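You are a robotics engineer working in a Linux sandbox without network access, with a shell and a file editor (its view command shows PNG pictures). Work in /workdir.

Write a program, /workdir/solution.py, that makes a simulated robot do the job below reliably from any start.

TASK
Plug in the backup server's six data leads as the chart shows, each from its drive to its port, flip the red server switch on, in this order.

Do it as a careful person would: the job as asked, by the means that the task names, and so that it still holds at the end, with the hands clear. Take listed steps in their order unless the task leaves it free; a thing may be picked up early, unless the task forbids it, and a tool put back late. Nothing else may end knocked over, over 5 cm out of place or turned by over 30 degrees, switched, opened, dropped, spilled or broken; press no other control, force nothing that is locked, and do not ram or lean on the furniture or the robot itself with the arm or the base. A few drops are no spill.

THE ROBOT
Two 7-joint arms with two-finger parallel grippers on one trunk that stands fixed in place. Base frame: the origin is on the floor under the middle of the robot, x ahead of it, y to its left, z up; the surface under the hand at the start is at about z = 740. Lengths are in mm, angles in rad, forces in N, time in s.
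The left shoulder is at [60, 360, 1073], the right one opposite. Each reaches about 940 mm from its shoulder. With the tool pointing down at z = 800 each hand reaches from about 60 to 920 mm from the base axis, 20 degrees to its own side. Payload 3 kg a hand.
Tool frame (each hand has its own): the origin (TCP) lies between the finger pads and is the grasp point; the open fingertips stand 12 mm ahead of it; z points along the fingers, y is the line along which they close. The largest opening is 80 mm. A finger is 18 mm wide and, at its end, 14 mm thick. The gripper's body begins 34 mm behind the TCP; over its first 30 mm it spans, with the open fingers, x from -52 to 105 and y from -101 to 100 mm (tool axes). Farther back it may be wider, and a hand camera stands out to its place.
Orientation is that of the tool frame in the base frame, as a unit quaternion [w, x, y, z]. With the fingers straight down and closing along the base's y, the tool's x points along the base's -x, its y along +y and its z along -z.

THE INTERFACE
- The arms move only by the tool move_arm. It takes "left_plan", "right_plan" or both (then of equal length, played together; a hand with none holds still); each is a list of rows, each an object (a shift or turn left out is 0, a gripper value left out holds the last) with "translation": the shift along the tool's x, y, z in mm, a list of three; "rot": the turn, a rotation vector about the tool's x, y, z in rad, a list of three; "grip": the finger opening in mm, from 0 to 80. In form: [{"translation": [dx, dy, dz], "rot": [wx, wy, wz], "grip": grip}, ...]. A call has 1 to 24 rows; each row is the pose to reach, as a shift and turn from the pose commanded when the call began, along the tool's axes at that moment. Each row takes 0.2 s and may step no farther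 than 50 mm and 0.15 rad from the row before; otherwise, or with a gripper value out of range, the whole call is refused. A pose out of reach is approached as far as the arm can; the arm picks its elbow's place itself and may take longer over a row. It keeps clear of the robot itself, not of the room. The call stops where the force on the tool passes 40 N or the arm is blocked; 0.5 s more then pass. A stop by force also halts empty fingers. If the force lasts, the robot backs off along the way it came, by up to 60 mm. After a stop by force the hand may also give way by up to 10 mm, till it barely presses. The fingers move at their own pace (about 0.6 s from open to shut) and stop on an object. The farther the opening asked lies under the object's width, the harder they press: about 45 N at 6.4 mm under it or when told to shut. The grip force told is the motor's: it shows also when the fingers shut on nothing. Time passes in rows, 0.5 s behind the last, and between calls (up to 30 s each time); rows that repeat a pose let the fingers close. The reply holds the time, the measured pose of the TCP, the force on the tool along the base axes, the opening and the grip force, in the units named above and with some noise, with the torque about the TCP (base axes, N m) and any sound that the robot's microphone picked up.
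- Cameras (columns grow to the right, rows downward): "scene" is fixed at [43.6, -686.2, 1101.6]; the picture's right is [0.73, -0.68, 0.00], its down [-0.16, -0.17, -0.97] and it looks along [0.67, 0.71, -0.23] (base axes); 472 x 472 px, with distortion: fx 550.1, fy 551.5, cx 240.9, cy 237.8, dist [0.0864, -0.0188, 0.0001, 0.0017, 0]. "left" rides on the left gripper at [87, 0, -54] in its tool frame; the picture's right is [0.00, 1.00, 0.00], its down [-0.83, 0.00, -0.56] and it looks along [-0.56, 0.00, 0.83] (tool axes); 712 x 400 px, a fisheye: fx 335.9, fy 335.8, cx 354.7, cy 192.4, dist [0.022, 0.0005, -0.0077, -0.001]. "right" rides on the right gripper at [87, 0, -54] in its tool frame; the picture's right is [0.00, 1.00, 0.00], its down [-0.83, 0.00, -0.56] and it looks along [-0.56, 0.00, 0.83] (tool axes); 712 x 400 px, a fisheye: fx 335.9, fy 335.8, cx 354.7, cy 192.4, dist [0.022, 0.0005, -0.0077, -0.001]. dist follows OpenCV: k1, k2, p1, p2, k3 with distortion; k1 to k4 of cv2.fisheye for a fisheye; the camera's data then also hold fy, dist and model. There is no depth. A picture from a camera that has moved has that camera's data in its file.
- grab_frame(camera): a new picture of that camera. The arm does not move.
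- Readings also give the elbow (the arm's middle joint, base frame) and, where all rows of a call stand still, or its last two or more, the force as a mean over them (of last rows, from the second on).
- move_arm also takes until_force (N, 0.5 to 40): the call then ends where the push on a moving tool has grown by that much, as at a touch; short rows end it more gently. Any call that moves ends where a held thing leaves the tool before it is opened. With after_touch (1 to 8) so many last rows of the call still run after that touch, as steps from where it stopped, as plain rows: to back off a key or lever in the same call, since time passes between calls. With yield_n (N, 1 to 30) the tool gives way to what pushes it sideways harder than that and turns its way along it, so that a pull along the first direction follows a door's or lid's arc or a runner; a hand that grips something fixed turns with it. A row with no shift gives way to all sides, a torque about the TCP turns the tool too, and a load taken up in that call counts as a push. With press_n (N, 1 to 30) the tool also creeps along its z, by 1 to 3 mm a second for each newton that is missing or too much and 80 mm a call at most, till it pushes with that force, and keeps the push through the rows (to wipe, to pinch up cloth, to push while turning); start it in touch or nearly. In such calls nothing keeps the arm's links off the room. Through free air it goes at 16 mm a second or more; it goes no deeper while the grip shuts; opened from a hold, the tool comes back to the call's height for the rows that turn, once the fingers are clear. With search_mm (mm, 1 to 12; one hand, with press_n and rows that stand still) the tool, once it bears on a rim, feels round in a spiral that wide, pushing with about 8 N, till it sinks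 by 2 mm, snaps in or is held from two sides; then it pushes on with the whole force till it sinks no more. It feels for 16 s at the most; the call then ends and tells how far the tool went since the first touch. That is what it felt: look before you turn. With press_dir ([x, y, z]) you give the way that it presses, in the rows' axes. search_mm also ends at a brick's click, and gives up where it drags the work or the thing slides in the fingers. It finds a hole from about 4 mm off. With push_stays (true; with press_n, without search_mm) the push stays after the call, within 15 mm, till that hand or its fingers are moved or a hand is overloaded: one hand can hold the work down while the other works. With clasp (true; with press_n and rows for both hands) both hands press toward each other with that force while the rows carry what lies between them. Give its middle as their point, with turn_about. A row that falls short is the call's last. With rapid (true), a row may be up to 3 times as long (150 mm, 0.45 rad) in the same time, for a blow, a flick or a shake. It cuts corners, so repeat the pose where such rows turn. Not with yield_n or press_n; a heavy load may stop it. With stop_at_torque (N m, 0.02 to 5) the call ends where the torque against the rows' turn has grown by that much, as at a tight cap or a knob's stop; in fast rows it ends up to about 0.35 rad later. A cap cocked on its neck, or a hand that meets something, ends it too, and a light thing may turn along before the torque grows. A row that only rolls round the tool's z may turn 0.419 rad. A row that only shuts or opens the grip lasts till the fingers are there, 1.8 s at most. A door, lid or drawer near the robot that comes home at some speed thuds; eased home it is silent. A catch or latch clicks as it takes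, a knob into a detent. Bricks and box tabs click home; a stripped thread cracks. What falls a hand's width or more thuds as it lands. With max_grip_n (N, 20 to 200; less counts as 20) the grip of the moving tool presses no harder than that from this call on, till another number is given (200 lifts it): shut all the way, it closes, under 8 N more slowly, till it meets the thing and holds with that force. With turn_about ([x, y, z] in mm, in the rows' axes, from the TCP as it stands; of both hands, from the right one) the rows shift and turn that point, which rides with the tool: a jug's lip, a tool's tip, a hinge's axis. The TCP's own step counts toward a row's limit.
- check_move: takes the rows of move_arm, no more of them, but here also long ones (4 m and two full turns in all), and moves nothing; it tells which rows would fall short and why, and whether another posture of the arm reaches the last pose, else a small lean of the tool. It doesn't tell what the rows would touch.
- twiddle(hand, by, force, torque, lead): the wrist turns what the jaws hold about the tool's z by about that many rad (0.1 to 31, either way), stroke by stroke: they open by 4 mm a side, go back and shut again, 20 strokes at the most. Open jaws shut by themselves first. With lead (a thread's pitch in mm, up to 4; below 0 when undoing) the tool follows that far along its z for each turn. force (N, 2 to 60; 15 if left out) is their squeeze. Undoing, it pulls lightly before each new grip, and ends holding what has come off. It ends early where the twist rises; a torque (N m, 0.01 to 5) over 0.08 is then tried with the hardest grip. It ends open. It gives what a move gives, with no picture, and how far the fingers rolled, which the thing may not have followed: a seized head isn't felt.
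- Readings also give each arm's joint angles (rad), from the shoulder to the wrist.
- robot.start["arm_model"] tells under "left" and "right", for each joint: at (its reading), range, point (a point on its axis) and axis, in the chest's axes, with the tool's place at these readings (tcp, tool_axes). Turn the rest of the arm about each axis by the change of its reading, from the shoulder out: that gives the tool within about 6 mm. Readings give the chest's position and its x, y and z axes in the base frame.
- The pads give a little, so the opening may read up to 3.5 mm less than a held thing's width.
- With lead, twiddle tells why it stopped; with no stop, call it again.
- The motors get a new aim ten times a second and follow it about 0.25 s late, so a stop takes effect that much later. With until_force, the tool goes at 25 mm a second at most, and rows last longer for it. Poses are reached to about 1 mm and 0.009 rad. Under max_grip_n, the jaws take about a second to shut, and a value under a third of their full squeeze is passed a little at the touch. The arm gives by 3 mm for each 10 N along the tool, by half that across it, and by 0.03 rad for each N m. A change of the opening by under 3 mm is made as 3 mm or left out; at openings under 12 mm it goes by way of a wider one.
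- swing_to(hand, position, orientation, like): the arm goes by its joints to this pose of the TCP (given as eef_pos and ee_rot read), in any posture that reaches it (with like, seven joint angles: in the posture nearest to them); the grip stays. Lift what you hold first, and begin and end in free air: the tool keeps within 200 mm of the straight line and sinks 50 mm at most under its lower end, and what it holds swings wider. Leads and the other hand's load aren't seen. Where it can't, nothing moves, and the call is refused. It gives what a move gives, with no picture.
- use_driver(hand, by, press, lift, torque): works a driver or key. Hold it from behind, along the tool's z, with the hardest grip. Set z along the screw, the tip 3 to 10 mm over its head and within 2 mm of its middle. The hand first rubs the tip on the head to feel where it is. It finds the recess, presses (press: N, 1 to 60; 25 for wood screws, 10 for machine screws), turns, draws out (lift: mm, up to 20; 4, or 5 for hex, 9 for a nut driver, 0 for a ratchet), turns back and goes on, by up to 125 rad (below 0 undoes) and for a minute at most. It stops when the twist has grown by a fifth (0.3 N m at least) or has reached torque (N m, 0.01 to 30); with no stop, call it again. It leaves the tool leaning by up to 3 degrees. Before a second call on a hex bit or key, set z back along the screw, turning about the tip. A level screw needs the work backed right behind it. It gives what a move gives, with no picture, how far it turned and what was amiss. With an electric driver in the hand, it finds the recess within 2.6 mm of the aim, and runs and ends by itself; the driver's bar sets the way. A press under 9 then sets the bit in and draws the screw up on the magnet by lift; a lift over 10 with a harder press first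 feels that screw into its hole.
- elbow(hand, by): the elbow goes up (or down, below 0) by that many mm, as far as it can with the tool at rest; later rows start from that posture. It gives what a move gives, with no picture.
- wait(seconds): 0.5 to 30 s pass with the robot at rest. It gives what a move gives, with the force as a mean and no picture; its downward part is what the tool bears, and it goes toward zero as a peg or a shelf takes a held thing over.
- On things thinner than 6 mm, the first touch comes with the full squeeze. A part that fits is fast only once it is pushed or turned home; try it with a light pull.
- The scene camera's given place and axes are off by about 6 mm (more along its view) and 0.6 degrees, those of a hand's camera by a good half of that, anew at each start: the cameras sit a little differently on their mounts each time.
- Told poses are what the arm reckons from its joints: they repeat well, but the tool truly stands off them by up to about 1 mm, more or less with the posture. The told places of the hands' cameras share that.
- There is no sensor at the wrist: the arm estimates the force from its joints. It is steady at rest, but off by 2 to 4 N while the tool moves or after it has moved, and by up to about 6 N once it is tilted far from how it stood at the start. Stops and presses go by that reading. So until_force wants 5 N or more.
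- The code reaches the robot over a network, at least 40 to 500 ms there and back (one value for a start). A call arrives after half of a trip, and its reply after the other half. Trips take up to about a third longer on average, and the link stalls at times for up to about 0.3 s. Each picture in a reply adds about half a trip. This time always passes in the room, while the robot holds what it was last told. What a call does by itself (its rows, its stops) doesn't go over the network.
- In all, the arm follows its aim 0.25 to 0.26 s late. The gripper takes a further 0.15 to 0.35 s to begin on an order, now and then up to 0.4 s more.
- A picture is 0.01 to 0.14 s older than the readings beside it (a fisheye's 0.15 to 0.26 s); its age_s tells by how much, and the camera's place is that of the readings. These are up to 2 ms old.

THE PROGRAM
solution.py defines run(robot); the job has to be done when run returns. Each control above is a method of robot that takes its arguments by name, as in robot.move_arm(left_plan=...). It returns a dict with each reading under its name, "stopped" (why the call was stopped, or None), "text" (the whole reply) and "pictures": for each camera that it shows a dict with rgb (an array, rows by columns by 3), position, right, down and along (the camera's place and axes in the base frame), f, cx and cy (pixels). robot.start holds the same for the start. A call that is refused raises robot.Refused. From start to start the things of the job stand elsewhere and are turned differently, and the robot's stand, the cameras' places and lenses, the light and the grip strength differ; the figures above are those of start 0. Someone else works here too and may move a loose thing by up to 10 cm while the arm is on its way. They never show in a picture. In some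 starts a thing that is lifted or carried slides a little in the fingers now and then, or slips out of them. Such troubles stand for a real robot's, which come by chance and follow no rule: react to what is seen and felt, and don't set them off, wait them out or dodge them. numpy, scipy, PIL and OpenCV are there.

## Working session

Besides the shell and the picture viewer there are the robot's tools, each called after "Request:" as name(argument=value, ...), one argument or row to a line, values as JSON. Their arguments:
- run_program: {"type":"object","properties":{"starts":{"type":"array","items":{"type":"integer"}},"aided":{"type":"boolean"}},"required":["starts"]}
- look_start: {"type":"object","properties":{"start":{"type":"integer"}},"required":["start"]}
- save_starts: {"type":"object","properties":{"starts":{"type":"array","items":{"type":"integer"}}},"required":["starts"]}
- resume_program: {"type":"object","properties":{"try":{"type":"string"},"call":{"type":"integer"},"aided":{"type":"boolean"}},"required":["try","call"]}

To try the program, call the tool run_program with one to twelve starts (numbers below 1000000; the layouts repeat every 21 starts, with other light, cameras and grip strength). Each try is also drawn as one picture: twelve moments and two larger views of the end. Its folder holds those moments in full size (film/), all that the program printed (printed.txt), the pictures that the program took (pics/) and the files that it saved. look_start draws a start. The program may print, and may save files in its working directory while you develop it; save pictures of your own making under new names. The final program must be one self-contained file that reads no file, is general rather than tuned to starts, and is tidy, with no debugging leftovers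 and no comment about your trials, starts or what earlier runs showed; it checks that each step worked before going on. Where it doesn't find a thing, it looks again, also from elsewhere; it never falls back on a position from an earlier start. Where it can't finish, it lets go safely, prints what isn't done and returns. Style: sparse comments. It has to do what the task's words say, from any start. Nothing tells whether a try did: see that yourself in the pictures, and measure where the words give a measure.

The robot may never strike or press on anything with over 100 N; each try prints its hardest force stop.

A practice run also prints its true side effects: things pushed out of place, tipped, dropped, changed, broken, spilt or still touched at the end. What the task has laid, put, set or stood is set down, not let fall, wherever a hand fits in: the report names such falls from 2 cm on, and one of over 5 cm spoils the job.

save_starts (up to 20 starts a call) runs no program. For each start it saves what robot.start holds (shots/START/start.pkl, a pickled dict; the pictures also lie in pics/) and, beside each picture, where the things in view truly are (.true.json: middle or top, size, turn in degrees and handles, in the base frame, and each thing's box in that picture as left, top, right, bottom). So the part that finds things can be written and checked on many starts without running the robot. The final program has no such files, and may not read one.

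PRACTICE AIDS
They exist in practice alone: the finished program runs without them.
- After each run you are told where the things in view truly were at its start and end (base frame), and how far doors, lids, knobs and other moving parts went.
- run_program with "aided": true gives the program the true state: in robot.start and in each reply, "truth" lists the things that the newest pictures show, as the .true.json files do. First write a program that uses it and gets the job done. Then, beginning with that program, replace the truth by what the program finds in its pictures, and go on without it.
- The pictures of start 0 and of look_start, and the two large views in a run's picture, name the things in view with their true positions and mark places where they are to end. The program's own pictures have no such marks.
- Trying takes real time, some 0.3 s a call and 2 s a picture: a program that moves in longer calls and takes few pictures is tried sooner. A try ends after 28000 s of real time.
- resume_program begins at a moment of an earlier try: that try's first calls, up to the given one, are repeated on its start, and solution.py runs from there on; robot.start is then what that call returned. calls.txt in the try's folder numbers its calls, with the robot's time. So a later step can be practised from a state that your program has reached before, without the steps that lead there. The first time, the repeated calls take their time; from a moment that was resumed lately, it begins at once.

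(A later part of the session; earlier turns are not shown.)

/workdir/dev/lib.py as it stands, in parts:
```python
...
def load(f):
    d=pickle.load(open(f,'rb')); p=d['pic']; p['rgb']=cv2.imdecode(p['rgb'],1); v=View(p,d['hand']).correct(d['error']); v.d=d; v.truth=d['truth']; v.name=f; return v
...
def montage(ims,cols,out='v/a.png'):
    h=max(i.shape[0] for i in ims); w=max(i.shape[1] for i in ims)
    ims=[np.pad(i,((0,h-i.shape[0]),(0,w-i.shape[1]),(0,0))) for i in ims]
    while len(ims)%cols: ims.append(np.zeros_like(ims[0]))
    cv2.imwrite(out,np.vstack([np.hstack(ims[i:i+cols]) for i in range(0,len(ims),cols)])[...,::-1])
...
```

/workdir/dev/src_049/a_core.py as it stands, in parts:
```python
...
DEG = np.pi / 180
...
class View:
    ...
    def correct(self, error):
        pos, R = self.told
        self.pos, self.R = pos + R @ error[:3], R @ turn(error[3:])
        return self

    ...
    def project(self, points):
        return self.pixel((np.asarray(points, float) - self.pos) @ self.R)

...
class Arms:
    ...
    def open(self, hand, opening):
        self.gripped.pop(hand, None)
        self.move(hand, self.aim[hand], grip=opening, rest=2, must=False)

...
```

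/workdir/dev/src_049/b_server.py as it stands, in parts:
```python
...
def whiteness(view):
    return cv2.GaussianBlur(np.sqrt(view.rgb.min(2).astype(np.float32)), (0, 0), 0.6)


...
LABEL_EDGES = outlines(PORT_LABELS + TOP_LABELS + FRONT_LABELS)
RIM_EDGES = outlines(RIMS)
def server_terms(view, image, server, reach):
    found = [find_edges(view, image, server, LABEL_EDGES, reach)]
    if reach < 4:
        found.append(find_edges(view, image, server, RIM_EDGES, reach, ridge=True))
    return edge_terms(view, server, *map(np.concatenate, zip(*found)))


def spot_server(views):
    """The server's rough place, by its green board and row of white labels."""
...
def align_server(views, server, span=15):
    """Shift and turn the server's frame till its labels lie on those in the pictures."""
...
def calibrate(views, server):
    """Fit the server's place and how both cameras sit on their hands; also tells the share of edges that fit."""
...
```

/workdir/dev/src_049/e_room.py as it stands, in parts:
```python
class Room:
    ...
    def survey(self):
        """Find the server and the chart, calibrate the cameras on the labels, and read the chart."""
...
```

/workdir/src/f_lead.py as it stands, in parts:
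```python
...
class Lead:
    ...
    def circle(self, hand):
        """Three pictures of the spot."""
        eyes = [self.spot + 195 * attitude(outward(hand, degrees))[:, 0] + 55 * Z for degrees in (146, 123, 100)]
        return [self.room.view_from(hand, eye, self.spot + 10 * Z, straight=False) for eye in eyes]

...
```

```bash
cd /workdir; sed -n 300,580p src/f_lead.py; cat src/z_main.py
```

```text
        if off[0] < -6 or arms.shut(hand) < 1:
            arms.open(hand, 50)
            arms.shift(hand, 60 * grip_axes(R, grip)[0], step=20)
            raise Setback(f"the hanging {self.colour} plug was missed")
        self.caught.add(hand)
        self.inspect(hand)

    def between_fingers(self, hand, plug):
        view = self.arms.look(hand)
        image = edge_map(view, self.colour)
        ray, axes = unit(plug.origin - view.pos), grip_axes(self.arms.aim[hand][1], self.ends[hand].grip)
        shifts = lattice(np.arange(-4, 19, 2), np.arange(-5, 5.1, 0.5), np.arange(-6, 4.1, 0.5)) @ [ray, axes[1], axes[2]]
        return fit_plug([(view, image)], slide_plug(view, image, plug, shifts), [2, 2, 2, 0.02, 0.02, 0.02], (3, 2, 2))[0]

    def inspect(self, hand):
        """See how the plug sits in the fingers."""
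        view = self.arms.look(hand)
        image, tool, wide = edge_map(view, self.colour), self.arms.tool_of(view), self.ends[hand].wide
        plug = tool.carry(Frame(self.held[hand].origin * [1, 0, 1], grip_frame(wide, lean_of(self.held[hand])).R))

        def clear_of_pads(points):
            x, y, z = tool.local(points).T
            return (abs(y) < 4) | ((z + 54) / (87 - x) > 66 / 78 + 0.02)

        ray, axes = unit(plug.origin - view.pos), grip_axes(tool.R, self.held[hand])
        shifts = lattice([0], np.arange(-1, 1.1, 0.5), np.arange(-8, 8.1, 0.5)) @ [ray, axes[1], axes[2]]
        spread = [0.6, 1.5, 2, 0.02, 0.01, 0.01] if wide else [1.5, 0.6, 2, 0.01, 0.02, 0.01]
        plug, _ = fit_plug([(view, image)], slide_plug(view, image, plug, shifts, clear_of_pads), spread, (4, 3, 2, 2), clear_of_pads)
        self.held[hand] = tool.inner(plug)
        return view

    def abreast(self, hand):
        return self.spot + [0, 110 * OUT[hand], 160], attitude(outward(hand), 25 * DEG)

    def come_abreast(self, must=True):
        """Bring the hands side by side, the lower one first out from under the other, with the lead slack."""
        arms = self.arms
        lower, upper = sorted(HANDS, key=lambda h: arms.aim[h][0][2])
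        below, above = arms.aim[lower][0], arms.aim[upper][0]
        if above[2] > 1200:
            out = max(130 + OUT[lower] * (above - below)[1], 0)
            arms.shift(lower, out * OUT[lower] * Y + (15 + 0.35 * out) * Z, step=25, must=False)
        arms.travel({h: [self.abreast(h)] for h in HANDS}, step=25, must=must)

    def let_hang(self, hand):
        """With both ends held: bring one hand under the other and let its plug go."""
        arms, holder = self.arms, OTHER[hand]
        if arms.aim[hand][0][2] > arms.aim[holder][0][2] - 200:
            self.come_abreast()
            low = self.spot + 25 * Z, attitude(outward(hand, 105), np.clip(lean_of(self.held[hand]), LEAN, 70 * DEG))
            arms.travel({hand: [low], holder: [self.hang_pose(holder)]}, step=25)
        arms.open(hand, 50)
        arms.move(hand, (self.spot + [30, 130 * OUT[hand], 30], attitude(outward(hand, 110), LEAN)), step=30)

    def fetch(self):
        """Get each end into its hand, in the grip that its socket needs."""
        for _ in range(10):
            holders = sorted(self.arms.gripped, key=lambda h: self.arms.aim[h][0][2])
            unready = [h for h in holders if not self.ready(h, 6)]
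            if not holders:
                self.pick()
            elif len(holders) == 1:
                self.hoist(holders[0])
                self.catch(OTHER[holders[0]])
            elif unready:
                self.let_hang(unready[0])
            else:
                return
        raise Setback(f"the {self.colour} plugs could not be gripped well")

    def over(self, hand, height, shift=0.0):
        """The hand's pose that has the tip of its plug so high over the socket."""
        end = self.ends[hand]
        return tool_for(end.plug(height).nudged(shift, 0 * Z), self.held[hand], end.heading)

    def aside(self):
        """Where the port's hand waits while the other is at the drive."""
        p = self.server(70, self.drive.socket[1] + 200 * OUT[self.porter], 1040)
        reach = p - [60, 360 * OUT[self.porter], 1040]
        return p - max(np.linalg.norm(reach) - 750, 0) * unit(reach), attitude(outward(self.porter))

    def to_drive(self):
        arms, driver = self.arms, self.driver
        self.come_abreast()
        high = self.over(driver, 130)
        upright = high[0], attitude(outward(driver), 20 * DEG)
        if self.drive.wide and arms.reaches(driver, (upright[0] + 15 * X, upright[1])):
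            high = upright
        arms.travel({driver: [high], self.porter: [self.aside()]}, step=30, rest=1)
        self.room.follow([arms.look(h) for h in HANDS])
        arms.move(driver, self.over(driver, 100), self.over(driver, 20), step=25, rest=2)

    def to_port(self):
        arms, hand, front = self.arms, self.porter, self.server.R[:, 0]
        arms.move(hand, (self.over(hand, 210)[0] - 70 * front, attitude(self.port.heading, 10 * DEG)), step=30, rest=1)
        self.room.follow([arms.look(hand)])
        arms.move(hand, self.over(hand, 70, -70 * front), step=30)
        arms.move(hand, self.over(hand, 20), step=15, rest=2)

    def depth(self, hand):
        tip = Frame(*self.arms.pose(hand))(self.held[hand](TIP * Z))
        return (self.ends[hand].socket - self.server.local(tip))[2]

    def press(self, hand, rock=0.0, **options):
        """Push the plug down, rocking it about its tip if asked, and ease off again; tells whether it snapped in."""
        arms, since = self.arms, len(self.arms.sounds)
        free = arms.force(hand)
        rows = [{"rot": [0, rock * min(1, (i + 1) / 3), 0]} for i in range(8)]
        if rock:
            options["turn_about"] = self.held[hand](TIP * Z).tolist()
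        arms.call("move_arm", **{hand + "_plan": rows}, press_dir=(-arms.aim[hand][1][2]).tolist(), **options)
        arms.settle(hand)
        arms.shift(hand, (arms.force(hand) - free) * [0.2, 0.2, 0.3], rest=1, must=False)
        arms.settle(hand)
        return arms.heard("snap", since)

    def port_offset(self, view):
        """Where the picture that shows the plug has its port: along and across the line of sight."""
        server, count = refit_server([view], self.server)
        off = (server(self.port.socket) - self.server(self.port.socket)) @ attitude(self.port.heading)[:, :2]
        return off * [0.5, 1] * (count >= 50)

    def seat(self, hand):
        """Press the plug home from where it hovers, feeling for the mouth if need be; tells whether it snapped in."""
        across = self.server.R[:, 1]
        start = self.arms.aim[hand][0] @ across
        snapped = self.press(hand, press_n=25) or self.depth(hand) < 14 and self.press(hand, press_n=28, search_mm=2.5)
        for rock in (-5, 10, -15):
            if not snapped and 2 < self.depth(hand) < 14 and abs(self.arms.aim[hand][0] @ across - start) < 5:
                snapped = self.press(hand, rock * DEG, press_n=30)
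        return snapped

    def recheck(self, hand):
        """Inspect the held plug; where it seems to have slid, look again against another background."""
        arms, before, (p, R) = self.arms, self.held[hand], self.arms.aim[hand]
        view = self.inspect(hand)
        if np.linalg.norm(self.held[hand].origin - before.origin) > 3:
            arms.move(hand, (p - 40 * R[:, 2], R), step=15, rest=2)
            self.held[hand] = before
            self.inspect(hand)
            arms.move(hand, self.over(hand, 20), step=15)
        return view

    def insert(self, hand):
        """Try for the socket's mouth, mainly along the line of sight, where the plug's place is least sure."""
        arms, end = self.arms, self.ends[hand]
        for probe in PROBES:
            view = self.recheck(hand)
            if not self.ready(hand, 12):
                break
            shift = attitude(end.heading)[:, :2] @ (probe + self.port_offset(view) if end is self.port else probe)
            arms.move(hand, self.over(hand, 8, shift), self.over(hand, 2, shift), step=8, rest=2)
            end.seated, end.since = self.seat(hand), len(arms.sounds)
            if end.seated:
                return self.leave(hand)
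            astray = self.depth(hand) > 14
            p, R = arms.aim[hand]
            arms.move(hand, (p + (15 + max(self.depth(hand), 0)) * Z, R), self.over(hand, 20), step=8, rest=2)
            if astray:
                break
        self.caught.discard(hand)
        raise Setback(f"the {self.colour} plug did not go in")

    def rise(self, hand, clear, onward=0.0):
        """Take an empty hand up by way of a clear place, dodging any lead that hooks on to it."""
        arms, R = self.arms, self.arms.aim[hand][1]
        back, side = -R[:, 2] * [1, 1, 0], R[:, 1]
        for dodge in (0 * Z, 70 * back, 50 * side + 30 * back, -50 * side + 30 * back, -40 * back):
            start = clear + dodge
            if dodge.any() and self.room.clearance((start, R)) < 5:
                continue
            top = start + max(1070 - start[2], 0) * (Z + 0.1 * back)
            out = top + np.clip(350 - OUT[hand] * top[1], 0, onward) * OUT[hand] * Y
            arms.move(hand, (clear, R), (start, R), (top, R), (out, R), step=25, until_force=11, must=False)
            if not arms.read["stopped"]:
                break
        self.room.park(hand)

    def leave(self, hand):
        """Let go of a seated plug and draw back from it."""
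        arms, end = self.arms, self.ends[hand]
        arms.open(hand, end.width + 14)
        arms.settle(hand)
        p, R = arms.aim[hand]
        self.rise(hand, p + 35 * Z if end.wide else p - 45 * R[:, 2])

    def unplug(self, hand):
        """Pull the only seated plug out again, so that the other end can be caught as it hangs."""
        arms, end = self.arms, self.ends[hand]
        if OTHER[hand] in arms.gripped:
            arms.move(OTHER[hand], self.aside(), step=30)
        end.seated = self.shown(end, self.room.overview(hand))
        if not end.seated:
            return
        p, R = end.pose()
        arms.swing(hand, ((p - 60 * R[:, 2]) * [1, 1, 0] + 1050 * Z, attitude(heading_of(R), 15 * DEG)), grip=end.width + 14)
        arms.move(hand, (p - 24 * R[:, 2], R), step=30, until_force=15)
        if not self.take(hand, (p, R), end.plug()):
            raise Setback(f"the seated {self.colour} plug was not taken")
        since = len(arms.sounds)
        end.seated = not (arms.shift(hand, 30 * Z, step=3, must=False) or arms.heard("pop", since))
        if end.seated:
            raise Setback(f"the {self.colour} plug would not come out")
        if not arms.shift(hand, 150 * Z, step=20, until_force=11, must=False) and arms.read["stopped"]:
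            arms.move(hand, (p + 25 * Z, R), step=20, until_force=15, must=False)
            arms.open(hand, end.width + 14)
            raise Setback(f"the hand hooked a lead while it pulled the {self.colour} plug")

    def withdraw(self):
        """Get both hands up into free air after a setback."""
        arms = self.arms
        for hand in HANDS:
            p, R = arms.aim[hand]
            if hand in arms.gripped and self.ends[hand].seated:
                self.leave(hand)
            elif hand not in arms.gripped:
                arms.open(hand, np.clip(arms.width(hand), 30, 80))
                self.rise(hand, self.room.off_shelf(p - 40 * R[:, 2] * (p[2] < 1000), R)[0], 250)
            elif arms.outstretched(hand):
                arms.swing(hand, (p + [-70, 40 * OUT[hand], 30], R))
            elif 800 < p[2] < 930:
                p, R = self.room.off_shelf(p, R)
                arms.move(hand, (p, R), (p * [1, 1, 0] + 930 * Z, R), step=25, must=False)

    def set_down(self):
        """Lay what the hands still hold on the table in front of the server."""
        arms = self.arms
        holders = list(arms.gripped)
        arms.gripped = {}
        if len(holders) == 2:
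            self.come_abreast(must=False)
        for height, options in ((1000, {}), (TABLE + 28, {"until_force": 11})) if holders else ():
            poses = {h: [(self.server(-150, 125 * OUT[h], height), attitude(self.server.yaw))] for h in holders}
            arms.travel(poses, step=20, must=False, **options)
        for hand in holders:
            arms.open(hand, 50)
        self.withdraw()

    def shown(self, end, views):
        """Whether the pictures between them show the plug all the way down in its socket."""
        plug, covers = end.plug(), []
        for view in views:
            if self.colour == "white":
                image = np.clip(view.rgb.min(2) / 30 - 1.5, 0, 1) * (view.rgb.min(2) > 0.6 * view.rgb.max(2))
            else:
                image = hue_map(view.rgb, self.colour)
            toward = unit((view.pos - plug.origin) * [1, 1, 0])
            bands = [lattice([7], [-3, 0, 3], [z - 1.5, z + 1.5]) @ [toward, np.cross(Z, toward), Z] for z in (-7, 0, 7)]
            covers.append([sample(image, view.project(plug.origin + band)).mean() for band in bands])
        return np.max(covers, 0).min() > (0.45 if self.arms.heard("pop", end.since) else 0.15)

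    def connect(self, others):
        """Seat both ends, from whatever state the lead is in."""
        troubles = set()
        for attempt in range(6):
            try:
                if attempt:
                    self.withdraw()
                if attempt == 3 and len(troubles) == 1 and not (self.drive.seated or self.port.seated):
                    self.set_down()
                self.choose_side(others)
                if self.port.seated and not self.drive.seated:
                    self.unplug(self.porter)
                if self.drive.seated and not self.port.seated and not self.ready(self.porter):
                    self.unplug(self.driver)
                if not self.drive.seated:
                    self.fetch()
                    self.to_drive()
                    self.insert(self.driver)
                if not self.port.seated:
                    self.to_port()
                    self.insert(self.porter)
                return
            except Setback as why:
                self.trouble = str(why)
                troubles.add(self.trouble)
        with suppress(Setback):
            self.set_down()


def plug_in(room):
    """Connect the leads from the middle drives outward and check them; gives those that are not in."""
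    rows = sorted(room.survey(), key=lambda row: (3, 4, 2, 1, 0, 5).index(row[1]))
    leads = missing = [Lead(room, *row) for row in rows]
    for _ in range(3):
        for lead in missing:
            lead.connect(leads)
            if not lead.done:
                room.overview(*HANDS)
        progress = any(lead.done for lead in missing)
        views = room.overview(*HANDS)
        for lead in leads:
            for end in lead.ends.values():
                end.seated = end.seated and lead.shown(end, views)
        missing = [lead for lead in leads if not lead.done]
        if not missing or not progress:
            break
    return missing


def run(robot):
    room = Room(robot)
    try:
        missing = plug_in(room)
        for lead in missing:
            print(f"Not done: the {lead.colour} lead is not plugged in: {lead.trouble}.")
        if missing:
            print("Not done: the switch was left off.")
        elif room.switch_on():
            print("All six leads are plugged in, and the server is on.")
        else:
            print("Not done: the leads are plugged in, but the switch did not come on.")
    except Setback as why:
        print(f"Not done: {why}. The leads may be incomplete, and the server is not known to be on.")
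```

```bash
cd /workdir; cat src/c_plug.py; cat dev/rec.py dev/full.py dev/cal.py dev/lib.py; cat /tmp/pk.py
```

```text
# A plug's own axes: from the middle of its body along its width, its thickness, and toward its tip.
SIGNS = np.array([[a, b, c] for a in (-1, 1) for b in (-1, 1) for c in (-1, 1)])
BODY = np.vstack([SIGNS * half for half in ([8.4, 4.7, 10.7], [7.2, 5.95, 10.7], [7.2, 4.7, 11.9])])
BLADE = np.vstack([SIGNS * [6, 2.25, 3.5] + 15.5 * Z, SIGNS[1::2] * [5.1, 1.3, 20.9]])
TAIL = ((-14, 3.3), (-17, 2.8), (-22, 2.0), (-26, 2.0))
TIP, SEAT = 21.0, 8.0


def silhouette(view, corners):
    """Points along a convex part's outline in a picture, with the outward normals there."""
    uv = view.project(corners).astype(np.float32)
    ring = cv2.convexHull(uv, returnPoints=False)[:, 0]
    points, normals = [], []
    for a, b in zip(ring, np.roll(ring, -1)):
        count = int(np.linalg.norm(corners[b] - corners[a]) / 2)
        points += [corners[a] + (k + 0.5) / count * (corners[b] - corners[a]) for k in range(count)]
        normals += [(uv[b] - uv[a])[::-1] * [1, -1]] * count
    return np.array(points), unit(normals)


def plug_outline(view, plug, blade=False):
    """The outline of a plug's body and tail, and of its blade if asked."""
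    across = unit(np.cross(plug.R[:, 2], plug.origin - view.pos))
    sideways = unit(view.project(plug.origin + across) - view.project(plug.origin))
    tail = np.array([plug(along * Z) + sign * radius * across for along, radius in TAIL for sign in (1, -1)])
    root = np.array([plug(along * Z) + sign * 4.5 * across for along in (-12, -30) for sign in (1, -1)])
    parts = [(*silhouette(view, plug(BODY)), (root, plug(BLADE))), (tail, np.array([sideways, -sideways] * len(TAIL)), (plug(BODY),))]
    if blade:
        parts.append((*silhouette(view, plug(BLADE)), (plug(BODY),)))
    shown = [~np.any([within(view.project(other), view.project(points) + 1.5 * normals) for other in others], 0)
             for points, normals, others in parts]
    return [np.vstack([part[k][keep] for part, keep in zip(parts, shown)]) for k in (0, 1)]


def within(corners, uv):
    """Which pixels lie in the corners' convex hull."""
    hull = cv2.convexHull(corners.astype(np.float32))[:, 0]
    normals = (np.roll(hull, -1, 0) - hull)[:, ::-1] * [1, -1]
    return (((uv[:, None] - hull) * normals).sum(-1) <= 0).all(1)


def plug_edges(view, image, plug, reach, keep=None):
    """The outline's points, where their edges lie in the image, the normals and the edges' strengths."""
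    points, normals = plug_outline(view, plug, image.ndim == 3)
    if keep:
        shown = keep(points)
        points, normals = points[shown], normals[shown]
    uv = view.project(points)
    steps = np.arange(-reach - 1.5, reach + 1.51, 0.5)
    cut = sample(image, uv[:, None] + steps[:, None] * normals[:, None])
    drop = (cut[:, :-6] + cut[:, 1:-5] + cut[:, 2:-4] - cut[:, 4:-2] - cut[:, 5:-1] - cut[:, 6:]) / 3
    if drop.ndim == 3:
        drop = np.linalg.norm(drop, axis=2)
    steps = steps[3:-3]
    best = (drop * (1 - 0.3 * (steps / reach) ** 2)).argmax(1)
    near = np.maximum(drop, 0) ** 2 * (abs(steps - steps[best][:, None]) <= 1) + 1e-12
    offset = (near * steps).sum(1) / near.sum(1)
    return points, uv + offset[:, None] * normals, normals, drop[range(len(best)), best] * view.inside(uv)


def fit_plug(sights, start, spread, reaches=(7, 5, 4, 3, 2, 2), keep=None):
    """Fit a plug to (view, image) pairs; also tells, for each, the share of the outline that is seen there."""
    basis, x = np.kron(np.eye(2), start.R), np.zeros(6)
    for reach in reaches:
        plug = start.nudged(*(basis @ x).reshape(2, 3))
        slopes, misfits, shares = [], [], []
        for view, image in sights:
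            points, uv, normals, strength = plug_edges(view, image, plug, reach, keep)
            misfit, J, _ = edge_terms(view, plug, points, uv, normals)
            slopes.append(J[strength > 0.25] @ basis)
            misfits.append(misfit[strength > 0.25])
            shares.append(np.mean(np.clip(2 * strength, 0, 1) / (1 + (misfit / 1.2) ** 4)))
        x = x + solve(np.vstack(slopes), np.concatenate(misfits), x, np.array(spread), reach / 3)
    return start.nudged(*(basis @ x).reshape(2, 3)), np.array(shares)


def contrast(view):
    """The picture scaled so that any plain edge counts as one."""
    return cv2.GaussianBlur(np.sqrt(view.rgb.astype(np.float32)), (0, 0), 0.7) / 2


def table_map(view, colour, allowed):
    """How much each pixel looks like a lead of this colour lying on the table."""
    if colour != "white":
        return hue_map(view.rgb, colour)
    rgb, pixels = cv2.GaussianBlur(view.rgb, (0, 0), 0.7), view.pixels()
    pale, rays = rgb.min(2), view.rays(pixels[::4, ::4])
    free = allowed(view.pos + rays * (TABLE - view.pos[2]) / np.minimum(rays[..., 2:], -0.01))
    grey = pale > np.maximum(0.6 * rgb.max(2), 12)

    # What cannot be table is made black and white by turns, which leaves the median alone.
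    table = np.where(grey & free[pixels[..., 1] // 4, pixels[..., 0] // 4], pale, 255 * (pixels.sum(-1) % 2))
    rise = np.log((pale + 8.0) / (cv2.medianBlur(table.astype(np.uint8), 81) + 8.0)).astype(np.float32)
    top = np.maximum(cv2.dilate(rise, np.ones((5, 5))), 0.2)
    return np.clip(2 * rise / top - 0.4, 0, 1) * grey


def edge_map(view, colour):
    """Planes in which a plug's outline shows against any background."""
    return contrast(view) if colour == "white" else np.dstack([contrast(view), 0.7 * hue_map(view.rgb, colour)])


def slide_plug(view, image, plug, shifts, keep=None):
    """The plug moved by that of the shifts which lays its outline best on the edges."""
    points, normals = plug_outline(view, plug, True)
    shown = keep(points) if keep else slice(None)
    uv, normals = view.project(points[shown] + shifts[:, None]), normals[shown]
    drop = sample(image, uv - normals) - sample(image, uv + normals)
    score = np.sqrt(np.minimum(np.linalg.norm(drop, axis=-1), 1.5)) + 2 * drop[..., 3:].sum(-1)
    return plug.nudged(shifts[(score.mean(1) - 0.01 * abs(shifts @ plug.R[:, 2])).argmax()], 0 * Z)


def lattice(*axes):
    return np.stack(np.meshgrid(*axes), -1).reshape(-1, len(axes))


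def change_map(view, empty):
    """How much each pixel differs from a picture of the same place without the plug."""
    uv = empty.project(view.pos + 500 * view.rays(view.pixels())).astype(np.float32)
    now, then = (cv2.GaussianBlur(v.rgb.astype(np.float32), (0, 0), 0.8) + 5 for v in (view, empty))
    then = cv2.remap(then, uv[..., 0], uv[..., 1], cv2.INTER_LINEAR, borderMode=cv2.BORDER_REPLICATE)
    then *= np.median(now / then, (0, 1))
    box = np.ones((3, 3))
    sure = np.maximum(now - cv2.dilate(then, box), cv2.erode(then, box) - now).max(2)
    change = np.linalg.norm(now - then, axis=2)
    level = np.maximum(cv2.dilate(change, np.ones((4, 4))), 14)
    return np.clip(2 * change / level - 0.5, 0, 1) * np.clip(cv2.dilate(cv2.blur(sure, (3, 3)), box) / 4 - 1, 0, 1)


def lying_plugs(view, colour, allowed):
    """The plugs of a colour on the table, best first, as (share of the outline seen, frame)."""
    image = table_map(view, colour, allowed)
    corner, size, pitch = np.array([1000.0, 760.0, TABLE + 10]), (760, 370), 2.0
    flat = view.flat(corner, -pitch * Y, -pitch * X, size, image)
    cols, rows = np.meshgrid(np.arange(-21, 22), np.arange(-21, 22))
    turns = np.arange(0, 360, 15) * DEG
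    scores = []
    for yaw in turns:
        a, w, _ = np.moveaxis(np.stack([-pitch * rows, -pitch * cols, 0 * rows], -1) @ turn(Z * yaw), -1, 0)
        body = (abs(a) < 10.5) & (abs(w) < 7)
        ring = (abs(w) > 13) & (abs(w) < 19) & (abs(a) < 20) | (a > 27) & (a < 34) & (abs(w) < 14)
        tail = (a < -15) & (a > -34) & (abs(w) < 2.5)
        bank = (a < -20) & (a > -34) & (abs(w) > 7) & (abs(w) < 13)
        fat, thin = (cv2.filter2D(flat, -1, (on / on.sum() - off / off.sum()).astype(np.float32))
                     for on, off in ((body, ring), (tail, bank)))
        scores.append(np.maximum(fat, 0) * np.clip(thin + 0.3, 0, 1))
    cols, rows = np.meshgrid(*map(np.arange, size))
    places = corner - pitch * (rows[..., None] * X + cols[..., None] * Y)
    score, found = np.max(scores, 0) * allowed(places), []
    for _ in range(5):
        at = np.unravel_index(score.argmax(), score.shape)
        if score[at] < 0.2:
            break
        axis = turn(Z * turns[np.argmax([s[at] for s in scores])]) @ X
        start = Frame(places[at] - 4 * Z, np.array([np.cross(Z, axis), Z, axis]).T)
        scale = view.f[0] / np.linalg.norm(start.origin - view.pos)
        reaches = [max(2, round(mm * scale)) for mm in (5, 4, 3, 2, 1)]
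        plug, shares = fit_plug([(view, image)], start, [5, 0.7, 5, 0.03, 0.3, 0.03], reaches)
        found.append((np.sqrt(score[at] * shares[0]), plug))
        score[np.linalg.norm(places - places[at], axis=2) < 20] = 0
    return sorted(found, key=lambda f: -f[0])


def cord_map(view, image, near):
    scale = view.f[0] / np.linalg.norm(near - view.pos)
    return cv2.GaussianBlur(image, (0, 0), 1.5 * scale) - cv2.GaussianBlur(image, (0, 0), 6 * scale)


def cord_bend(masks, plug):
    """How the cord stands off the hanging plug's axis at the height of the gripper's body."""
    grid = lattice(*[np.arange(-15, 15.1, 1.5)] * 2, [0]) @ plug.R.T
    bends = grid + 66 * (Z - plug.R[:, 2] * plug.R[2, 2])
    s = np.linspace(0.3, 1.15, 10)[:, None, None]
    cords = plug.origin - (20 + 58 * s) * plug.R[:, 2] + s ** 1.6 * bends
    score = np.mean([sample(cord_map(view, image, plug.origin), view.project(cords)) for view, image in masks], (0, 1))
    return bends[(score - 0.003 * np.linalg.norm(grid, axis=1)).argmax()]


def hanging_plug(masks, edges, near, span):
    """The plug that hangs about there, and the shares of its outline seen in each picture."""
    places = near + lattice(*[np.arange(-s, s + 1, 3.0) for s in span])
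    cords, vote = [cord_map(*mask, near) for mask in masks], 0
    for view, image in masks:
        scale = view.f[0] / np.linalg.norm(near - view.pos)
        small, wide, large = (cv2.blur(image, (int(a * scale), int(b * scale))) for a, b in ((13, 22), (40, 22), (30, 60)))
        vote = vote + sample(small - 0.6 * wide - 0.6 * large, view.project(places))
    axes = unit(lattice(*[np.arange(-1.2, 1.21, 0.08)] * 2, [-1]))
    starts = []
    for _ in range(6):
        at = vote.argmax()
        tails = places[at] - axes[:, None] * np.array([20, 27, 34])[:, None]
        cord = sum(sample(c, view.project(tails)).mean(1) for (view, _), c in zip(masks, cords))
        starts.append((vote[at] + 1.5 * cord.max(), places[at], axes[cord.argmax()]))
        vote[np.linalg.norm(places - places[at], axis=1) < 15] = -np.inf
    spread, fits = [10, 10, 10, 0.3, 0.3, 0.5], []
    for _, place, axis in sorted(starts, key=lambda s: -s[0])[:2]:
        width = unit(np.cross(Y, axis))
        R = np.array([width, np.cross(axis, width), axis]).T
        for twist in np.arange(0, 180, 22.5) * DEG:
            rough, _ = fit_plug(masks, Frame(place, R @ turn(Z * twist)), spread[:5] + [0.05], (7, 5, 4))
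            fits.append(fit_plug(edges, rough, spread, (4, 3, 2, 2)))
    return fit_plug(edges, max(fits, key=lambda f: f[1].sum())[0], spread, (3, 2, 2, 2))


import pickle as _pk, time as _time, traceback as _tb
np.set_printoptions(precision=1,suppress=True,linewidth=200)
_n=[0]; TAG=['']; TRUTH=[None]; COL=['']; LAST=[None]
CAP=[2400]
_log=open('log.txt','w',buffering=1)
def note(*a): _log.write('   # '+' '.join(map(str,a))+'\n')
def _look(self,hand):
    r=self.robot.grab_frame(camera=hand); p=dict(r['pictures'][hand]); v=View(p,hand).correct(self.error[hand])
    p['rgb']=cv2.imencode('.png',v.rgb)[1]; _n[0]+=1; TRUTH[0]=v.truth=r.get('truth'); v.name=f'{_n[0]:03d}{hand[0]}_{COL[0][:1]}{TAG[0]}'
    L=LAST[0]; held={h:(f.origin,f.R) for h,f in L.held.items()} if L else {}
    _pk.dump(dict(pic=p,hand=hand,error=self.error[hand],truth=v.truth,poses={h:self.pose(h) for h in HANDS},widths={h:self.width(h) for h in HANDS},time=self.read['time'],colour=COL[0],held=held,spot=L.spot if L else None,wide={h:e.wide for h,e in L.ends.items()} if L else None),open(v.name+'.pk','wb'))
    return v
Arms.look=_look
def things(name): return [t for t in TRUTH[0] or [] if t['name']==name]
def versus(plug):
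    ts=things(COL[0]+' plug')
    if not ts: return 'no truth'
    c=plug(0.5*Z); t=min(ts,key=lambda t:np.linalg.norm(t['centre']-c)); w=plug.R[:,0]
    return f"d{(c-t['centre']).round(1)} yaw{wrap(np.arctan2(w[1],w[0])-t['yaw']*DEG,np.pi)/DEG:.0f} tilt{np.arccos(np.clip(-plug.R[2,2],-1,1))/DEG:.0f}/{t['tilt']}"
_call=Arms.call; _calls=[0]
def _logged(self,name,**a):
    if self.read['time']>CAP[0]: raise KeyError('dev cap')
    try: return _call(self,name,**a)
    finally:
        r=self.read; hs=[h for h in HANDS if h+'_plan' in a or a.get('hand')==h]
        extra=[l for l in r['text'].split('\n') if not l.startswith(('left_','right_','chest','time','left joints','right joints'))]
        for h in hs or ['']:
            if h:
                p,R=self.pose(h)
                _log.write(f"{r['time']:6.1f} {COL[0][:1]}{TAG[0]} {name[:4]} {h[0]} p{p.round().astype(int)} hd{heading_of(R)/DEG:.0f} ln{np.arccos(np.clip(-R[2,2],-1,1))/DEG:.0f} w{self.width(h)} F{np.round(r[h+'_wrist_force']).astype(int)} el{np.round(r[h+'_elbow']).astype(int)} q{np.round(r[h+'_joint angles'],1)} {' | '.join(extra)}\n")
            else: _log.write(f"{r['time']:6.1f} {TAG[0]} {name} {' | '.join(extra)}\n")
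Arms.call=_logged
def _tagged(cls,name):
    f=getattr(cls,name)
    def g(self,*a,**k):
        old=TAG[0]; TAG[0]=name
        if cls is Lead: COL[0]=self.colour; LAST[0]=self
        if name=='leave' and a[0]==self.driver and not self.drive.wide:
            self.arms.look(self.porter); cv2.imwrite(f'{_n[0]:03d}_scene.png',self.arms.robot.grab_frame(camera='scene')['pictures']['scene']['rgb'][...,::-1])
        if name=='connect': note('LEAD',self.colour)
        try:
            r=f(self,*a,**k)
            if name=='hanging': note('HANG',_n[0],(r[0].origin-self.spot).round(),versus(r[0]),'bend',r[1].round())
            if name=='inspect':
                h=a[0]; off=self.ends[h].grip.inner(self.held[h]); note('HELD',_n[0],h,'off',off.origin.round(1),'lean',round(np.arctan2(self.held[h].R[0,2],self.held[h].R[2,2])/DEG),'w',self.arms.width(h),self.ready(h),versus(self.arms.tool_of(r).carry(self.held[h])))
            if name=='twist_for': note('TWIST',round(r/DEG))
            if name=='between_fingers': note('AROUND',_n[0],'moved',(grip_axes(self.arms.aim[a[0]][1],self.ends[a[0]].grip)@(r.origin-a[1].origin)).round(1),versus(r))
            if name=='press': note('PRESS',a[0],{x:round(y,2) for x,y in k.items()},r,'depth',round(self.depth(a[0]),1))
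            if name=='on_table': note('TABLE',_n[0],[(round(float(s),2),p.origin[:2].round().tolist(),versus(p)) for s,p in r[:3]])
            if name=='port_offset': note('PORT',r.round(1))
            if name=='shown': note('SHOWN',self.colour,a[0].socket,r)
            if name=='survey':
                _pk.dump(dict(server=(self.server.origin,self.server.R),chart=(self.chart.origin,self.chart.R),error=self.arms.error,mount=self.arms.mount,rows=r),open('state.pk','wb'))
            return r
        except Setback as e:
            if not hasattr(e,'seen'): e.seen=1; note('SETBACK',name,e)
            raise
        finally: TAG[0]=old
    setattr(cls,name,g)
for _name in [n for n in 'on_table search home_in pick draw_out hoist hanging twist_for between_fingers catch inspect let_hang to_drive to_port press port_offset insert rise leave withdraw unplug shown set_down connect'.split() if hasattr(Lead,n)]: _tagged(Lead,_name)
for _name in [n for n in 'survey switch_on overview'.split() if hasattr(Room,n)]: _tagged(Room,_name)
_fit=fit_plug
def fit_plug(sights,*a,**k):
    r=_fit(sights,*a,**k)
    if len(sights)==4: note('NEAR',_n[0],r[1].round(2).tolist(),versus(r[0]))
    return r
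_hp=hanging_plug
def hanging_plug(*a):
    r=_hp(*a); note('shares',r[1].round(2).tolist(),versus(r[0])); return r
_reach=Arms.reaches
def _reaches(self,hand,*poses):
    r=_reach(self,hand,*poses)
    if not r: note('REACH',r,hand,poses[-1][0].round(),self.robot.check_move(**{hand+'_plan':self.rows(hand,poses)})['text'][:400].replace('\n',' | '))
    _calls[0]+=1
    return r
Arms.reaches=_reaches
_follow=Room.follow
def follow(self,views):
    old=Frame(self.server.origin.copy(),self.server.R.copy()); s,n=refit_server(views,old,5); r=_follow(self,views)
    note('FOLLOW',_n[0],'n',n,'d',(s(DRIVES[2])-old(DRIVES[2])).round(1),(s(PORTS[2])-old(PORTS[2])).round(1),'yaw',round((s.yaw-old.yaw)/DEG,2),'MOVED %s'%(self.server.origin-old.origin).round(1) if (self.server.origin!=old.origin).any() else ''); return r
Room.follow=follow
def restore(robot,run,shot=None,row=None):
    """dev: rebuild the state of an earlier try"""
    d=_pk.load(open(f'/workdir/runs/{run}/state.pk','rb'))
    arms=Arms.__new__(Arms); arms.robot=robot; arms.read=robot.start; arms.aim={h:arms.pose(h) for h in HANDS}; arms.error=d['error']; arms.mount=d['mount']; arms.sounds=[]
    arms.gripped={h:arms.width(h) for h in HANDS if 1<arms.width(h)<19}
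    room=Room.__new__(Room); room.arms=arms; room.server=Frame(*d['server']); room.chart=Frame(*d['chart']); room.rows=d['rows']
    _pk.dump(d,open('state.pk','wb'))
    if shot is None: return room,None
    import glob; s=_pk.load(open(glob.glob(f'/workdir/runs/{run}/{shot:03d}*.pk')[0],'rb'))
    lead=Lead(room,*[r for r in d['rows'] if r[0]==s['colour']][0]); lead.held={h:Frame(*f) for h,f in s['held'].items()}; LAST[0]=lead; COL[0]=lead.colour
    return room,lead
_sw=Room.switch_on
def _switch(self):
    r=_sw(self)
    if self.arms.robot.start.get('truth'):
        with suppress(Setback):
            self.view_from('left',np.array([400.,450,1200]),np.array([900.,600,1100]),straight=False)
            sc=self.arms.robot.start['pictures']['scene']; eye=np.array(sc['position']); mid=self.server(60,0,820)
            p=mid+unit(eye-mid)*330; p[2]=max(p[2]-90,900)
            self.arms.swing('right',(p,attitude(0)),rest=0)
            self.arms.robot.grab_frame(camera='scene')
            self.view_from('right',*self.server((-170,-170,850),(-60,-330,760)),straight=False)
            print('switch truth',[t.get('now') for t in things('red server switch')],len(TRUTH[0])); self.park(*HANDS)
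    return r
Room.switch_on=_switch
_run=run
def run(robot):
    try: _run(robot)
    except Exception: print(_tb.format_exc()[-900:])
import glob,pickle,re,sys,numpy as np
np.set_printoptions(precision=1,suppress=True,linewidth=200,sign=' ',floatmode='fixed')
for r in sorted(sum([glob.glob('/workdir/runs/'+a+'*') for a in sys.argv[1:]],[])):
    try: d=pickle.load(open(r+'/state.pk','rb'))
    except Exception: continue
    L=open(r+'/log.txt').read(); dz={}
    for h in ('left','right'):
        v=[[float(x) for x in m.split()] for m in re.findall(r'HELD \d+ '+h+r' off .*? True d\[(.*?)\]',L)]; dz[h]=np.median(v,0)[2] if v else np.nan
    w=np.median([float(x) for x in re.findall(r'HELD.* w (1[5-7]\.\d)',L)])
    n=len(re.findall('# PRESS',L))
    print(r.split('/')[-1].ljust(13),'z %4.1f'%d['server'][0][2],'dz',np.array([dz['left'],dz['right']]),'w %.1f'%w,'presses %2d'%n,*[np.r_[d['error'][h][:3],d['error'][h][3:]*57.3] for h in ('left','right')])
import glob,pickle,time,sys,os
exec(''.join(open(f).read() for f in sorted(glob.glob('/workdir/src/*.py'))))
np.set_printoptions(precision=2,suppress=True,linewidth=170)
def old(f,h=None): return View(pickle.load(open(f,'rb'))['pic'],h)

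def load(f):
    d=pickle.load(open(f,'rb')); p=d['pic']; p['rgb']=cv2.imdecode(p['rgb'],1); v=View(p,d['hand']).correct(d['error']); v.d=d; v.truth=d['truth']; v.name=f; return v
def state(run):
    d=pickle.load(open(run+'/state.pk','rb')); return Frame(*d['server']),Frame(*d['chart']),d
def montage(ims,cols,out='v/a.png'):
    h=max(i.shape[0] for i in ims); w=max(i.shape[1] for i in ims)
    ims=[np.pad(i,((0,h-i.shape[0]),(0,w-i.shape[1]),(0,0))) for i in ims]
    while len(ims)%cols: ims.append(np.zeros_like(ims[0]))
    cv2.imwrite(out,np.vstack([np.hstack(ims[i:i+cols]) for i in range(0,len(ims),cols)])[...,::-1])
def shown(v,s=1):
    im=cv2.resize(np.ascontiguousarray(v.rgb[::-1,::-1]),None,fx=s,fy=s,interpolation=cv2.INTER_AREA); cv2.putText(im,v.name.split('/')[-1][:-3],(5,16),0,0.5,(255,255,0),1); return im
def draw(v,plug,half=60,s=3,img=None,col=(255,0,255)):
    c=v.project(plug.origin); x0,y0=np.clip((c-half).astype(int),0,np.array(v.rgb.shape[1::-1])-2*half)
    src=v.rgb if img is None else np.repeat((img*255).astype(np.uint8)[...,None],3,2)
    im=cv2.resize(src[y0:y0+2*half,x0:x0+2*half],None,fx=s,fy=s,interpolation=cv2.INTER_CUBIC)
    for p in v.project(plug_outline(v,plug,True)[0]): cv2.circle(im,tuple((((p-[x0,y0])+.5)*s-.5).round().astype(int).tolist()),1,col,-1)
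    return np.ascontiguousarray(im[::-1,::-1])
def versus(plug,truth,colour):
    ts=[t for t in truth or [] if t['name']==colour+' plug']
    if not ts: return 'no truth'
    c=plug(0.5*Z); t=min(ts,key=lambda t:np.linalg.norm(t['centre']-c)); w=plug.R[:,0]
    return f"d{(c-t['centre']).round(1)} yaw{wrap(np.arctan2(w[1],w[0])-t['yaw']*DEG,np.pi)/DEG:.0f} tilt{np.arccos(-plug.R[2,2])/DEG:.0f}/{t['tilt']}"
exec(open('/workdir/dev/lib.py').read())
class A: pass
def setup(f,seated):
    run=os.path.dirname(f); v=load(f); s,c,d=state(run)
    room=Room.__new__(Room); room.server,room.chart,room.edges,room.ends=s,c,[560,-700],[]
    a=Arms.__new__(Arms); a.mount=d['mount']; a.aim=v.d['poses']; a.reaches=lambda *x:True; room.arms=a
    leads={r[0]:Lead(room,*r) for r in d['rows']}
    for k in seated: leads[k].drive.seated=leads[k].port.seated=True
    return v,leads[v.d['colour']]
for f in sys.argv[1:]:
    v,L=setup(f,['blue','white','green','yellow'] if '_r' in f.split('/')[-1] else [])
    pl=L.on_table(v); print(f,[(round(float(s),2),p.origin.round()[:2]) for s,p in pl])
    for i in range(4):
        t=time.time(); c=L.best_pick(pl,[v.hand],0.4)
        if not c: print('  none'); break
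        h,(p,R),g=c; print('  ',g.origin.round()[:2],'along',g.local(p)[2].round(),'hd',round(heading_of(R)/DEG),'open',round(opening_for((p,R),g)),'room',round(L.room.clearance((p,R))),round(time.time()-t,2)); L.missed.append(p)
```

```bash
cd /workdir; ls runs/049_start94 | head -30; python3 dev/cal.py 047 048 049; nproc
```

```text
001l_survey.pk
002r_survey.pk
003l_survey.pk
004r_survey.pk
005l_survey.pk
006l_survey.pk
007l_survey.pk
008l_survey.pk
009l_survey.pk
010r_survey.pk
011r_survey.pk
012r_survey.pk
013r_survey.pk
014r_survey.pk
015l_bsearch.pk
016r_bsearch.pk
017r_bhome_in.pk
018l_bhanging.pk
019l_bhanging.pk
020l_bhanging.pk
021l_bhanging.pk
022l_bhanging.pk
023l_bhanging.pk
024l_bcatch.pk
025l_bbetween_fingers.pk
026l_bbetween_fingers.pk
027l_binspect.pk
028r_bhanging.pk
029r_bhanging.pk
030r_bhanging.pk
047_start44   z  0.7 dz [ 0.4 -0.2] w 16.2 presses 15 [ 2.7 -1.9 -2.5  0.2  0.2  0.2] [-1.7 -0.3  6.4  0.0 -0.1 -0.2]
047_start46   z  0.5 dz [ 0.0 -0.3] w 16.1 presses 17 [ 1.1 -0.8 -3.9 -0.3  0.1  0.3] [ 0.1 -2.0  1.8 -0.1  0.1 -0.5]
047_start63   z  0.5 dz [-0.6 -0.9] w 16.2 presses 13 [ 1.1  0.1  0.2  0.0  0.2 -0.2] [ 4.0 -1.5  6.5  0.1 -0.3  0.2]
047_start73   z -0.9 dz [-1.9 -1.5] w 16.1 presses 17 [-1.1  2.6 -2.0 -0.3  0.2  0.1] [ 0.8  1.5  5.6 -0.1 -0.0 -0.1]
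047_start77   z -0.2 dz [-1.9 -0.8] w 16.2 presses 25 [ 1.7 -1.5 -1.6 -0.6 -0.1 -0.2] [-1.5  1.0  0.5 -0.4 -0.5  0.0]
047_start78   z  0.3 dz [-0.1 -0.8] w 16.2 presses 13 [ 1.5 -0.6 -2.2 -0.2  0.4 -0.2] [ 1.6  0.2  3.6 -0.3  0.2 -0.0]
047_start80   z -0.9 dz [-1.9 -2.0] w 16.2 presses 23 [ 2.5  0.4 -6.0 -0.2 -0.5 -0.3] [ 0.9 -0.1 -5.6 -0.2  0.0 -0.2]
047_start97   z  0.1 dz [-0.7 -0.4] w 16.2 presses 14 [-0.3 -5.1  5.1  0.3  0.4 -0.1] [ 2.4  2.0 -3.4 -0.5  0.1  0.3]
048_start43   z -0.3 dz [-0.5 -1.6] w 16.2 presses 21 [-2.3 -0.1  1.8 -0.3 -0.3 -0.3] [ 0.1  1.3  1.2 -0.2 -0.0 -0.2]
048_start45   z  0.4 dz [ 0.0 -1.2] w 16.2 presses 18 [ 0.5 -2.8 -2.4 -0.4 -0.0  0.2] [-0.5  1.5 -3.5 -0.2  0.1  0.1]
048_start48   z -0.1 dz [-0.5 -1.4] w 16.3 presses 22 [-0.4  1.6 -2.7  0.1 -0.1  0.0] [ 3.6  0.3  4.3 -0.1  0.1  0.1]
048_start49   z -0.2 dz [-1.2 -0.9] w 16.2 presses 18 [ 0.1  0.1 -2.5  0.0 -0.0  0.1] [-0.9 -0.8 -0.1  0.1  0.1 -0.2]
048_start50   z -0.1 dz [-0.8 -0.9] w 16.2 presses 18 [ 0.1 -0.7  0.8 -0.0  0.6  0.0] [ 1.8 -0.6 -4.1 -0.2 -0.0  0.0]
048_start51   z  1.0 dz [ 0.6 -0.2] w 16.1 presses 18 [ 2.3 -3.0 -1.9 -0.6  0.1 -0.1] [ 0.5  1.4  1.2 -0.1  0.1  0.2]
048_start53   z -0.4 dz [-1.2 -1.8] w 16.2 presses 16 [ 0.2  1.6  5.4 -0.2  0.2 -0.2] [-4.4 -0.8 -1.8 -0.1  0.1  0.2]
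048_start54   z  0.1 dz [-0.7 -0.5] w 16.1 presses 17 [-2.0 -1.0 -1.4 -0.6 -0.2 -0.0] [-2.0 -0.2 -4.0 -0.0  0.2 -0.0]
048_start58   z  0.2 dz [-0.1 -1.2] w 16.1 presses 14 [ 1.7  0.7  1.7  0.1  0.3  0.1] [ 3.5 -4.5  0.8 -0.5  0.2  0.3]
048_start60   z -0.5 dz [-1.3 -1.4] w 16.3 presses 17 [ 0.3 -5.1  1.7  0.1  0.1  0.0] [ 0.1  2.2 -6.5 -0.0 -0.0 -0.0]
048_start61   z -0.1 dz [-0.5 -1.4] w 16.1 presses 16 [ 2.3 -0.7  0.6  0.0  0.2  0.1] [-0.9  2.0 -7.2 -0.1 -0.4  0.1]
048_start68   z -0.1 dz [-0.5 -1.0] w 16.4 presses 18 [ 2.8 -0.7  1.4 -0.4  0.1 -0.1] [ 2.3  2.8  2.7 -0.3 -0.1 -0.1]
049_start100  z  0.2 dz [-0.3 -0.8] w 16.2 presses 20 [-0.6 -1.2  3.7 -0.2  0.1  0.1] [-1.1 -0.9  2.7  0.1 -0.0 -0.2]
049_start101  z  0.4 dz [-0.8 -0.6] w 16.2 presses 18 [-0.4 -3.6 -1.7 -0.0 -0.1  0.4] [-3.2  0.5 -2.7 -0.5 -0.2 -0.1]
049_start118  z  0.5 dz [-0.6 -0.7] w 16.2 presses 22 [-2.4 -1.7  8.8  0.1 -0.1  0.4] [-0.5  2.2 -0.4  0.1  0.2 -0.3]
049_start122  z  0.2 dz [-0.2 -1.1] w 16.0 presses 15 [ 1.2 -2.1  7.3 -0.3  0.3 -0.0] [-2.8 -0.9  4.5 -0.3 -0.1 -0.4]
049_start65   z  0.4 dz [-0.6 -0.6] w 16.1 presses 17 [-1.5 -4.2 -1.1  0.2  0.0  0.1] [ 1.8 -1.4 -3.1 -0.2  0.1  0.1]
049_start67   z  0.3 dz [ 0.1 -1.1] w 16.3 presses 16 [ 2.4 -4.7 -3.4  0.3 -0.1 -0.1] [ 2.3 -1.1  5.1 -0.3  0.2 -0.2]
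049_start69   z  0.2 dz [-0.6 -0.6] w 16.2 presses 14 [-1.8 -1.0  1.1 -0.3  0.2 -0.0] [ 0.6  0.6 -3.3  0.0  0.1  0.2]
049_start79   z  0.2 dz [-0.2 -1.1] w 16.1 presses 16 [ 0.6 -4.4  3.7 -0.2  0.1  0.1] [ 0.5  0.2 -3.1 -0.2  0.1 -0.0]
049_start81   z  0.6 dz [ 0.1 -0.9] w 16.1 presses 18 [-2.0 -5.5 -0.8 -0.0 -0.2  0.2] [ 2.1 -1.0 -3.3 -0.1 -0.1 -0.1]
049_start84   z  0.6 dz [ 0.0 -0.6] w 16.3 presses 21 [ 0.7  2.5  0.5 -0.2 -0.0  0.1] [-1.0 -4.5 -1.3 -0.3  0.0  0.0]
049_start94   z -3.8 dz [-3.0 -6.0] w 16.9 presses 89 [ 0.5 -5.5 -2.3  0.4  0.1  0.0] [-3.0  0.7  3.7 -0.3  0.5 -0.1]
049_start99   z  0.5 dz [-0.3 -0.3] w 16.2 presses 14 [ 0.4 -1.2  3.1 -0.2  0.2 -0.3] [-2.0 -1.0  6.4 -0.1 -0.3  0.1]
2
```

```bash
cd /workdir; cat > /tmp/cal94.py <<'E'
exec(open('/workdir/dev/lib.py').read())
def survey_views(run):
    fs=sorted(glob.glob(run+'/*survey.pk')); vs=[load(f) for f in fs]
    for v in vs: v.correct(np.zeros(6))
    tail=vs[-10:] if len(vs)==14 else None
    return vs,tail
run=sys.argv[1]
vs,t=survey_views(run)
server=spot_server(vs[:2]); print('spot',server.origin,server.yaw/DEG)
views=t[:4]+t[5:9]
for n in (1,2): server=align_server(views[:n],server); print('align',server.origin,server.yaw/DEG)
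server=align_server(views,server,5); print('align',server.origin,server.yaw/DEG)
_solve=solve
def solve(J,m,x,sp,tol):
    c=_solve(J,m,x,sp,tol); y=x+c
    print(len(m),(abs(m)<1).sum(),np.round(np.median(abs(m)),2),y[:3],np.r_[y[6:9],y[9:12]/DEG],np.r_[y[12:15],y[15:18]/DEG]); return c
s,e,share=calibrate(views,server); print(s.origin,s.yaw/DEG,share)
print([t for t in vs[4].truth if 'server' in t['name']][:2])
ims=[]
for v in views:
    im=cv2.resize(v.rgb,None,fx=2,fy=2,interpolation=cv2.INTER_CUBIC)
    for p in v.project(s(np.vstack([LABEL_EDGES[0],RIM_EDGES[0]]))): cv2.circle(im,tuple(((p+.5)*2-.5).round().astype(int).tolist()),1,(255,0,255),-1)
    ims.append(np.ascontiguousarray(im[::-1,::-1][100:800,250:1200]))
    m=server_terms(v,whiteness(v),s,2)[0]; print(v.name,len(m),(abs(m)<1).sum())
montage(ims[:4],2,'v/a.png'); montage(ims[4:],2,'v/b.png')
E
python3 /tmp/cal94.py runs/049_start94
```

```text
spot [613. -88.   0.] 3.0
align [623. -98.   0.] 3.0
align [628. -88.   0.] 4.5
align [628. -88.   0.] 4.5
1265 352 2.75 [-1.84  0.72 -0.37] [ 0.27 -1.18 -0.91  0.37  0.13  0.09] [-0.15 -4.66 -4.49 -1.59 -0.5  -0.27]
1354 894 0.5 [-4.7   0.51 -3.58] [-0.34 -5.18 -1.64  0.36  0.21 -0.13] [-2.94 -2.28  0.28 -0.79  0.19 -0.26]
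1461 1139 0.5 [-5.72  1.43 -5.69] [ 0.06 -7.47 -1.28  0.36  0.24 -0.16] [-3.63 -1.71  4.42 -0.42  0.61 -0.19]
1488 1358 0.25 [-5.69  1.42 -5.39] [ 0.1  -7.27 -1.41  0.35  0.21 -0.13] [-3.59 -1.33  4.33 -0.4   0.59 -0.17]
2283 2119 0.25 [-5.66  1.28 -5.14] [-0.05 -6.67 -1.57  0.43  0.19 -0.09] [-3.71 -0.87  4.15 -0.35  0.58 -0.18]
2277 2139 0.25 [-5.66  1.4  -4.74] [ 0.13 -6.34 -1.8   0.43  0.16 -0.05] [-3.44 -0.43  4.03 -0.33  0.53 -0.16]
2250 2151 0.25 [-5.63  1.53 -4.45] [ 0.3  -6.07 -1.92  0.44  0.14 -0.03] [-3.33 -0.11  3.99 -0.33  0.52 -0.16]
2229 2158 0.25 [-5.59  1.63 -4.05] [ 0.43 -5.69 -2.13  0.45  0.12  0.01] [-3.17  0.4   3.91 -0.32  0.49 -0.16]
2226 2151 0.25 [-5.65  1.69 -3.77] [ 0.54 -5.51 -2.33  0.44  0.1   0.03] [-2.99  0.69  3.74 -0.32  0.46 -0.15]
[622.35 -86.31  -3.77] 4.090064388575277 0.23958333333333334
[]
runs/049_start94/005l_survey.pk 203 177
runs/049_start94/006l_survey.pk 345 330
runs/049_start94/007l_survey.pk 238 234
runs/049_start94/008l_survey.pk 404 390
runs/049_start94/010r_survey.pk 236 225
runs/049_start94/011r_survey.pk 88 67
runs/049_start94/012r_survey.pk 247 246
runs/049_start94/013r_survey.pk 459 448
```

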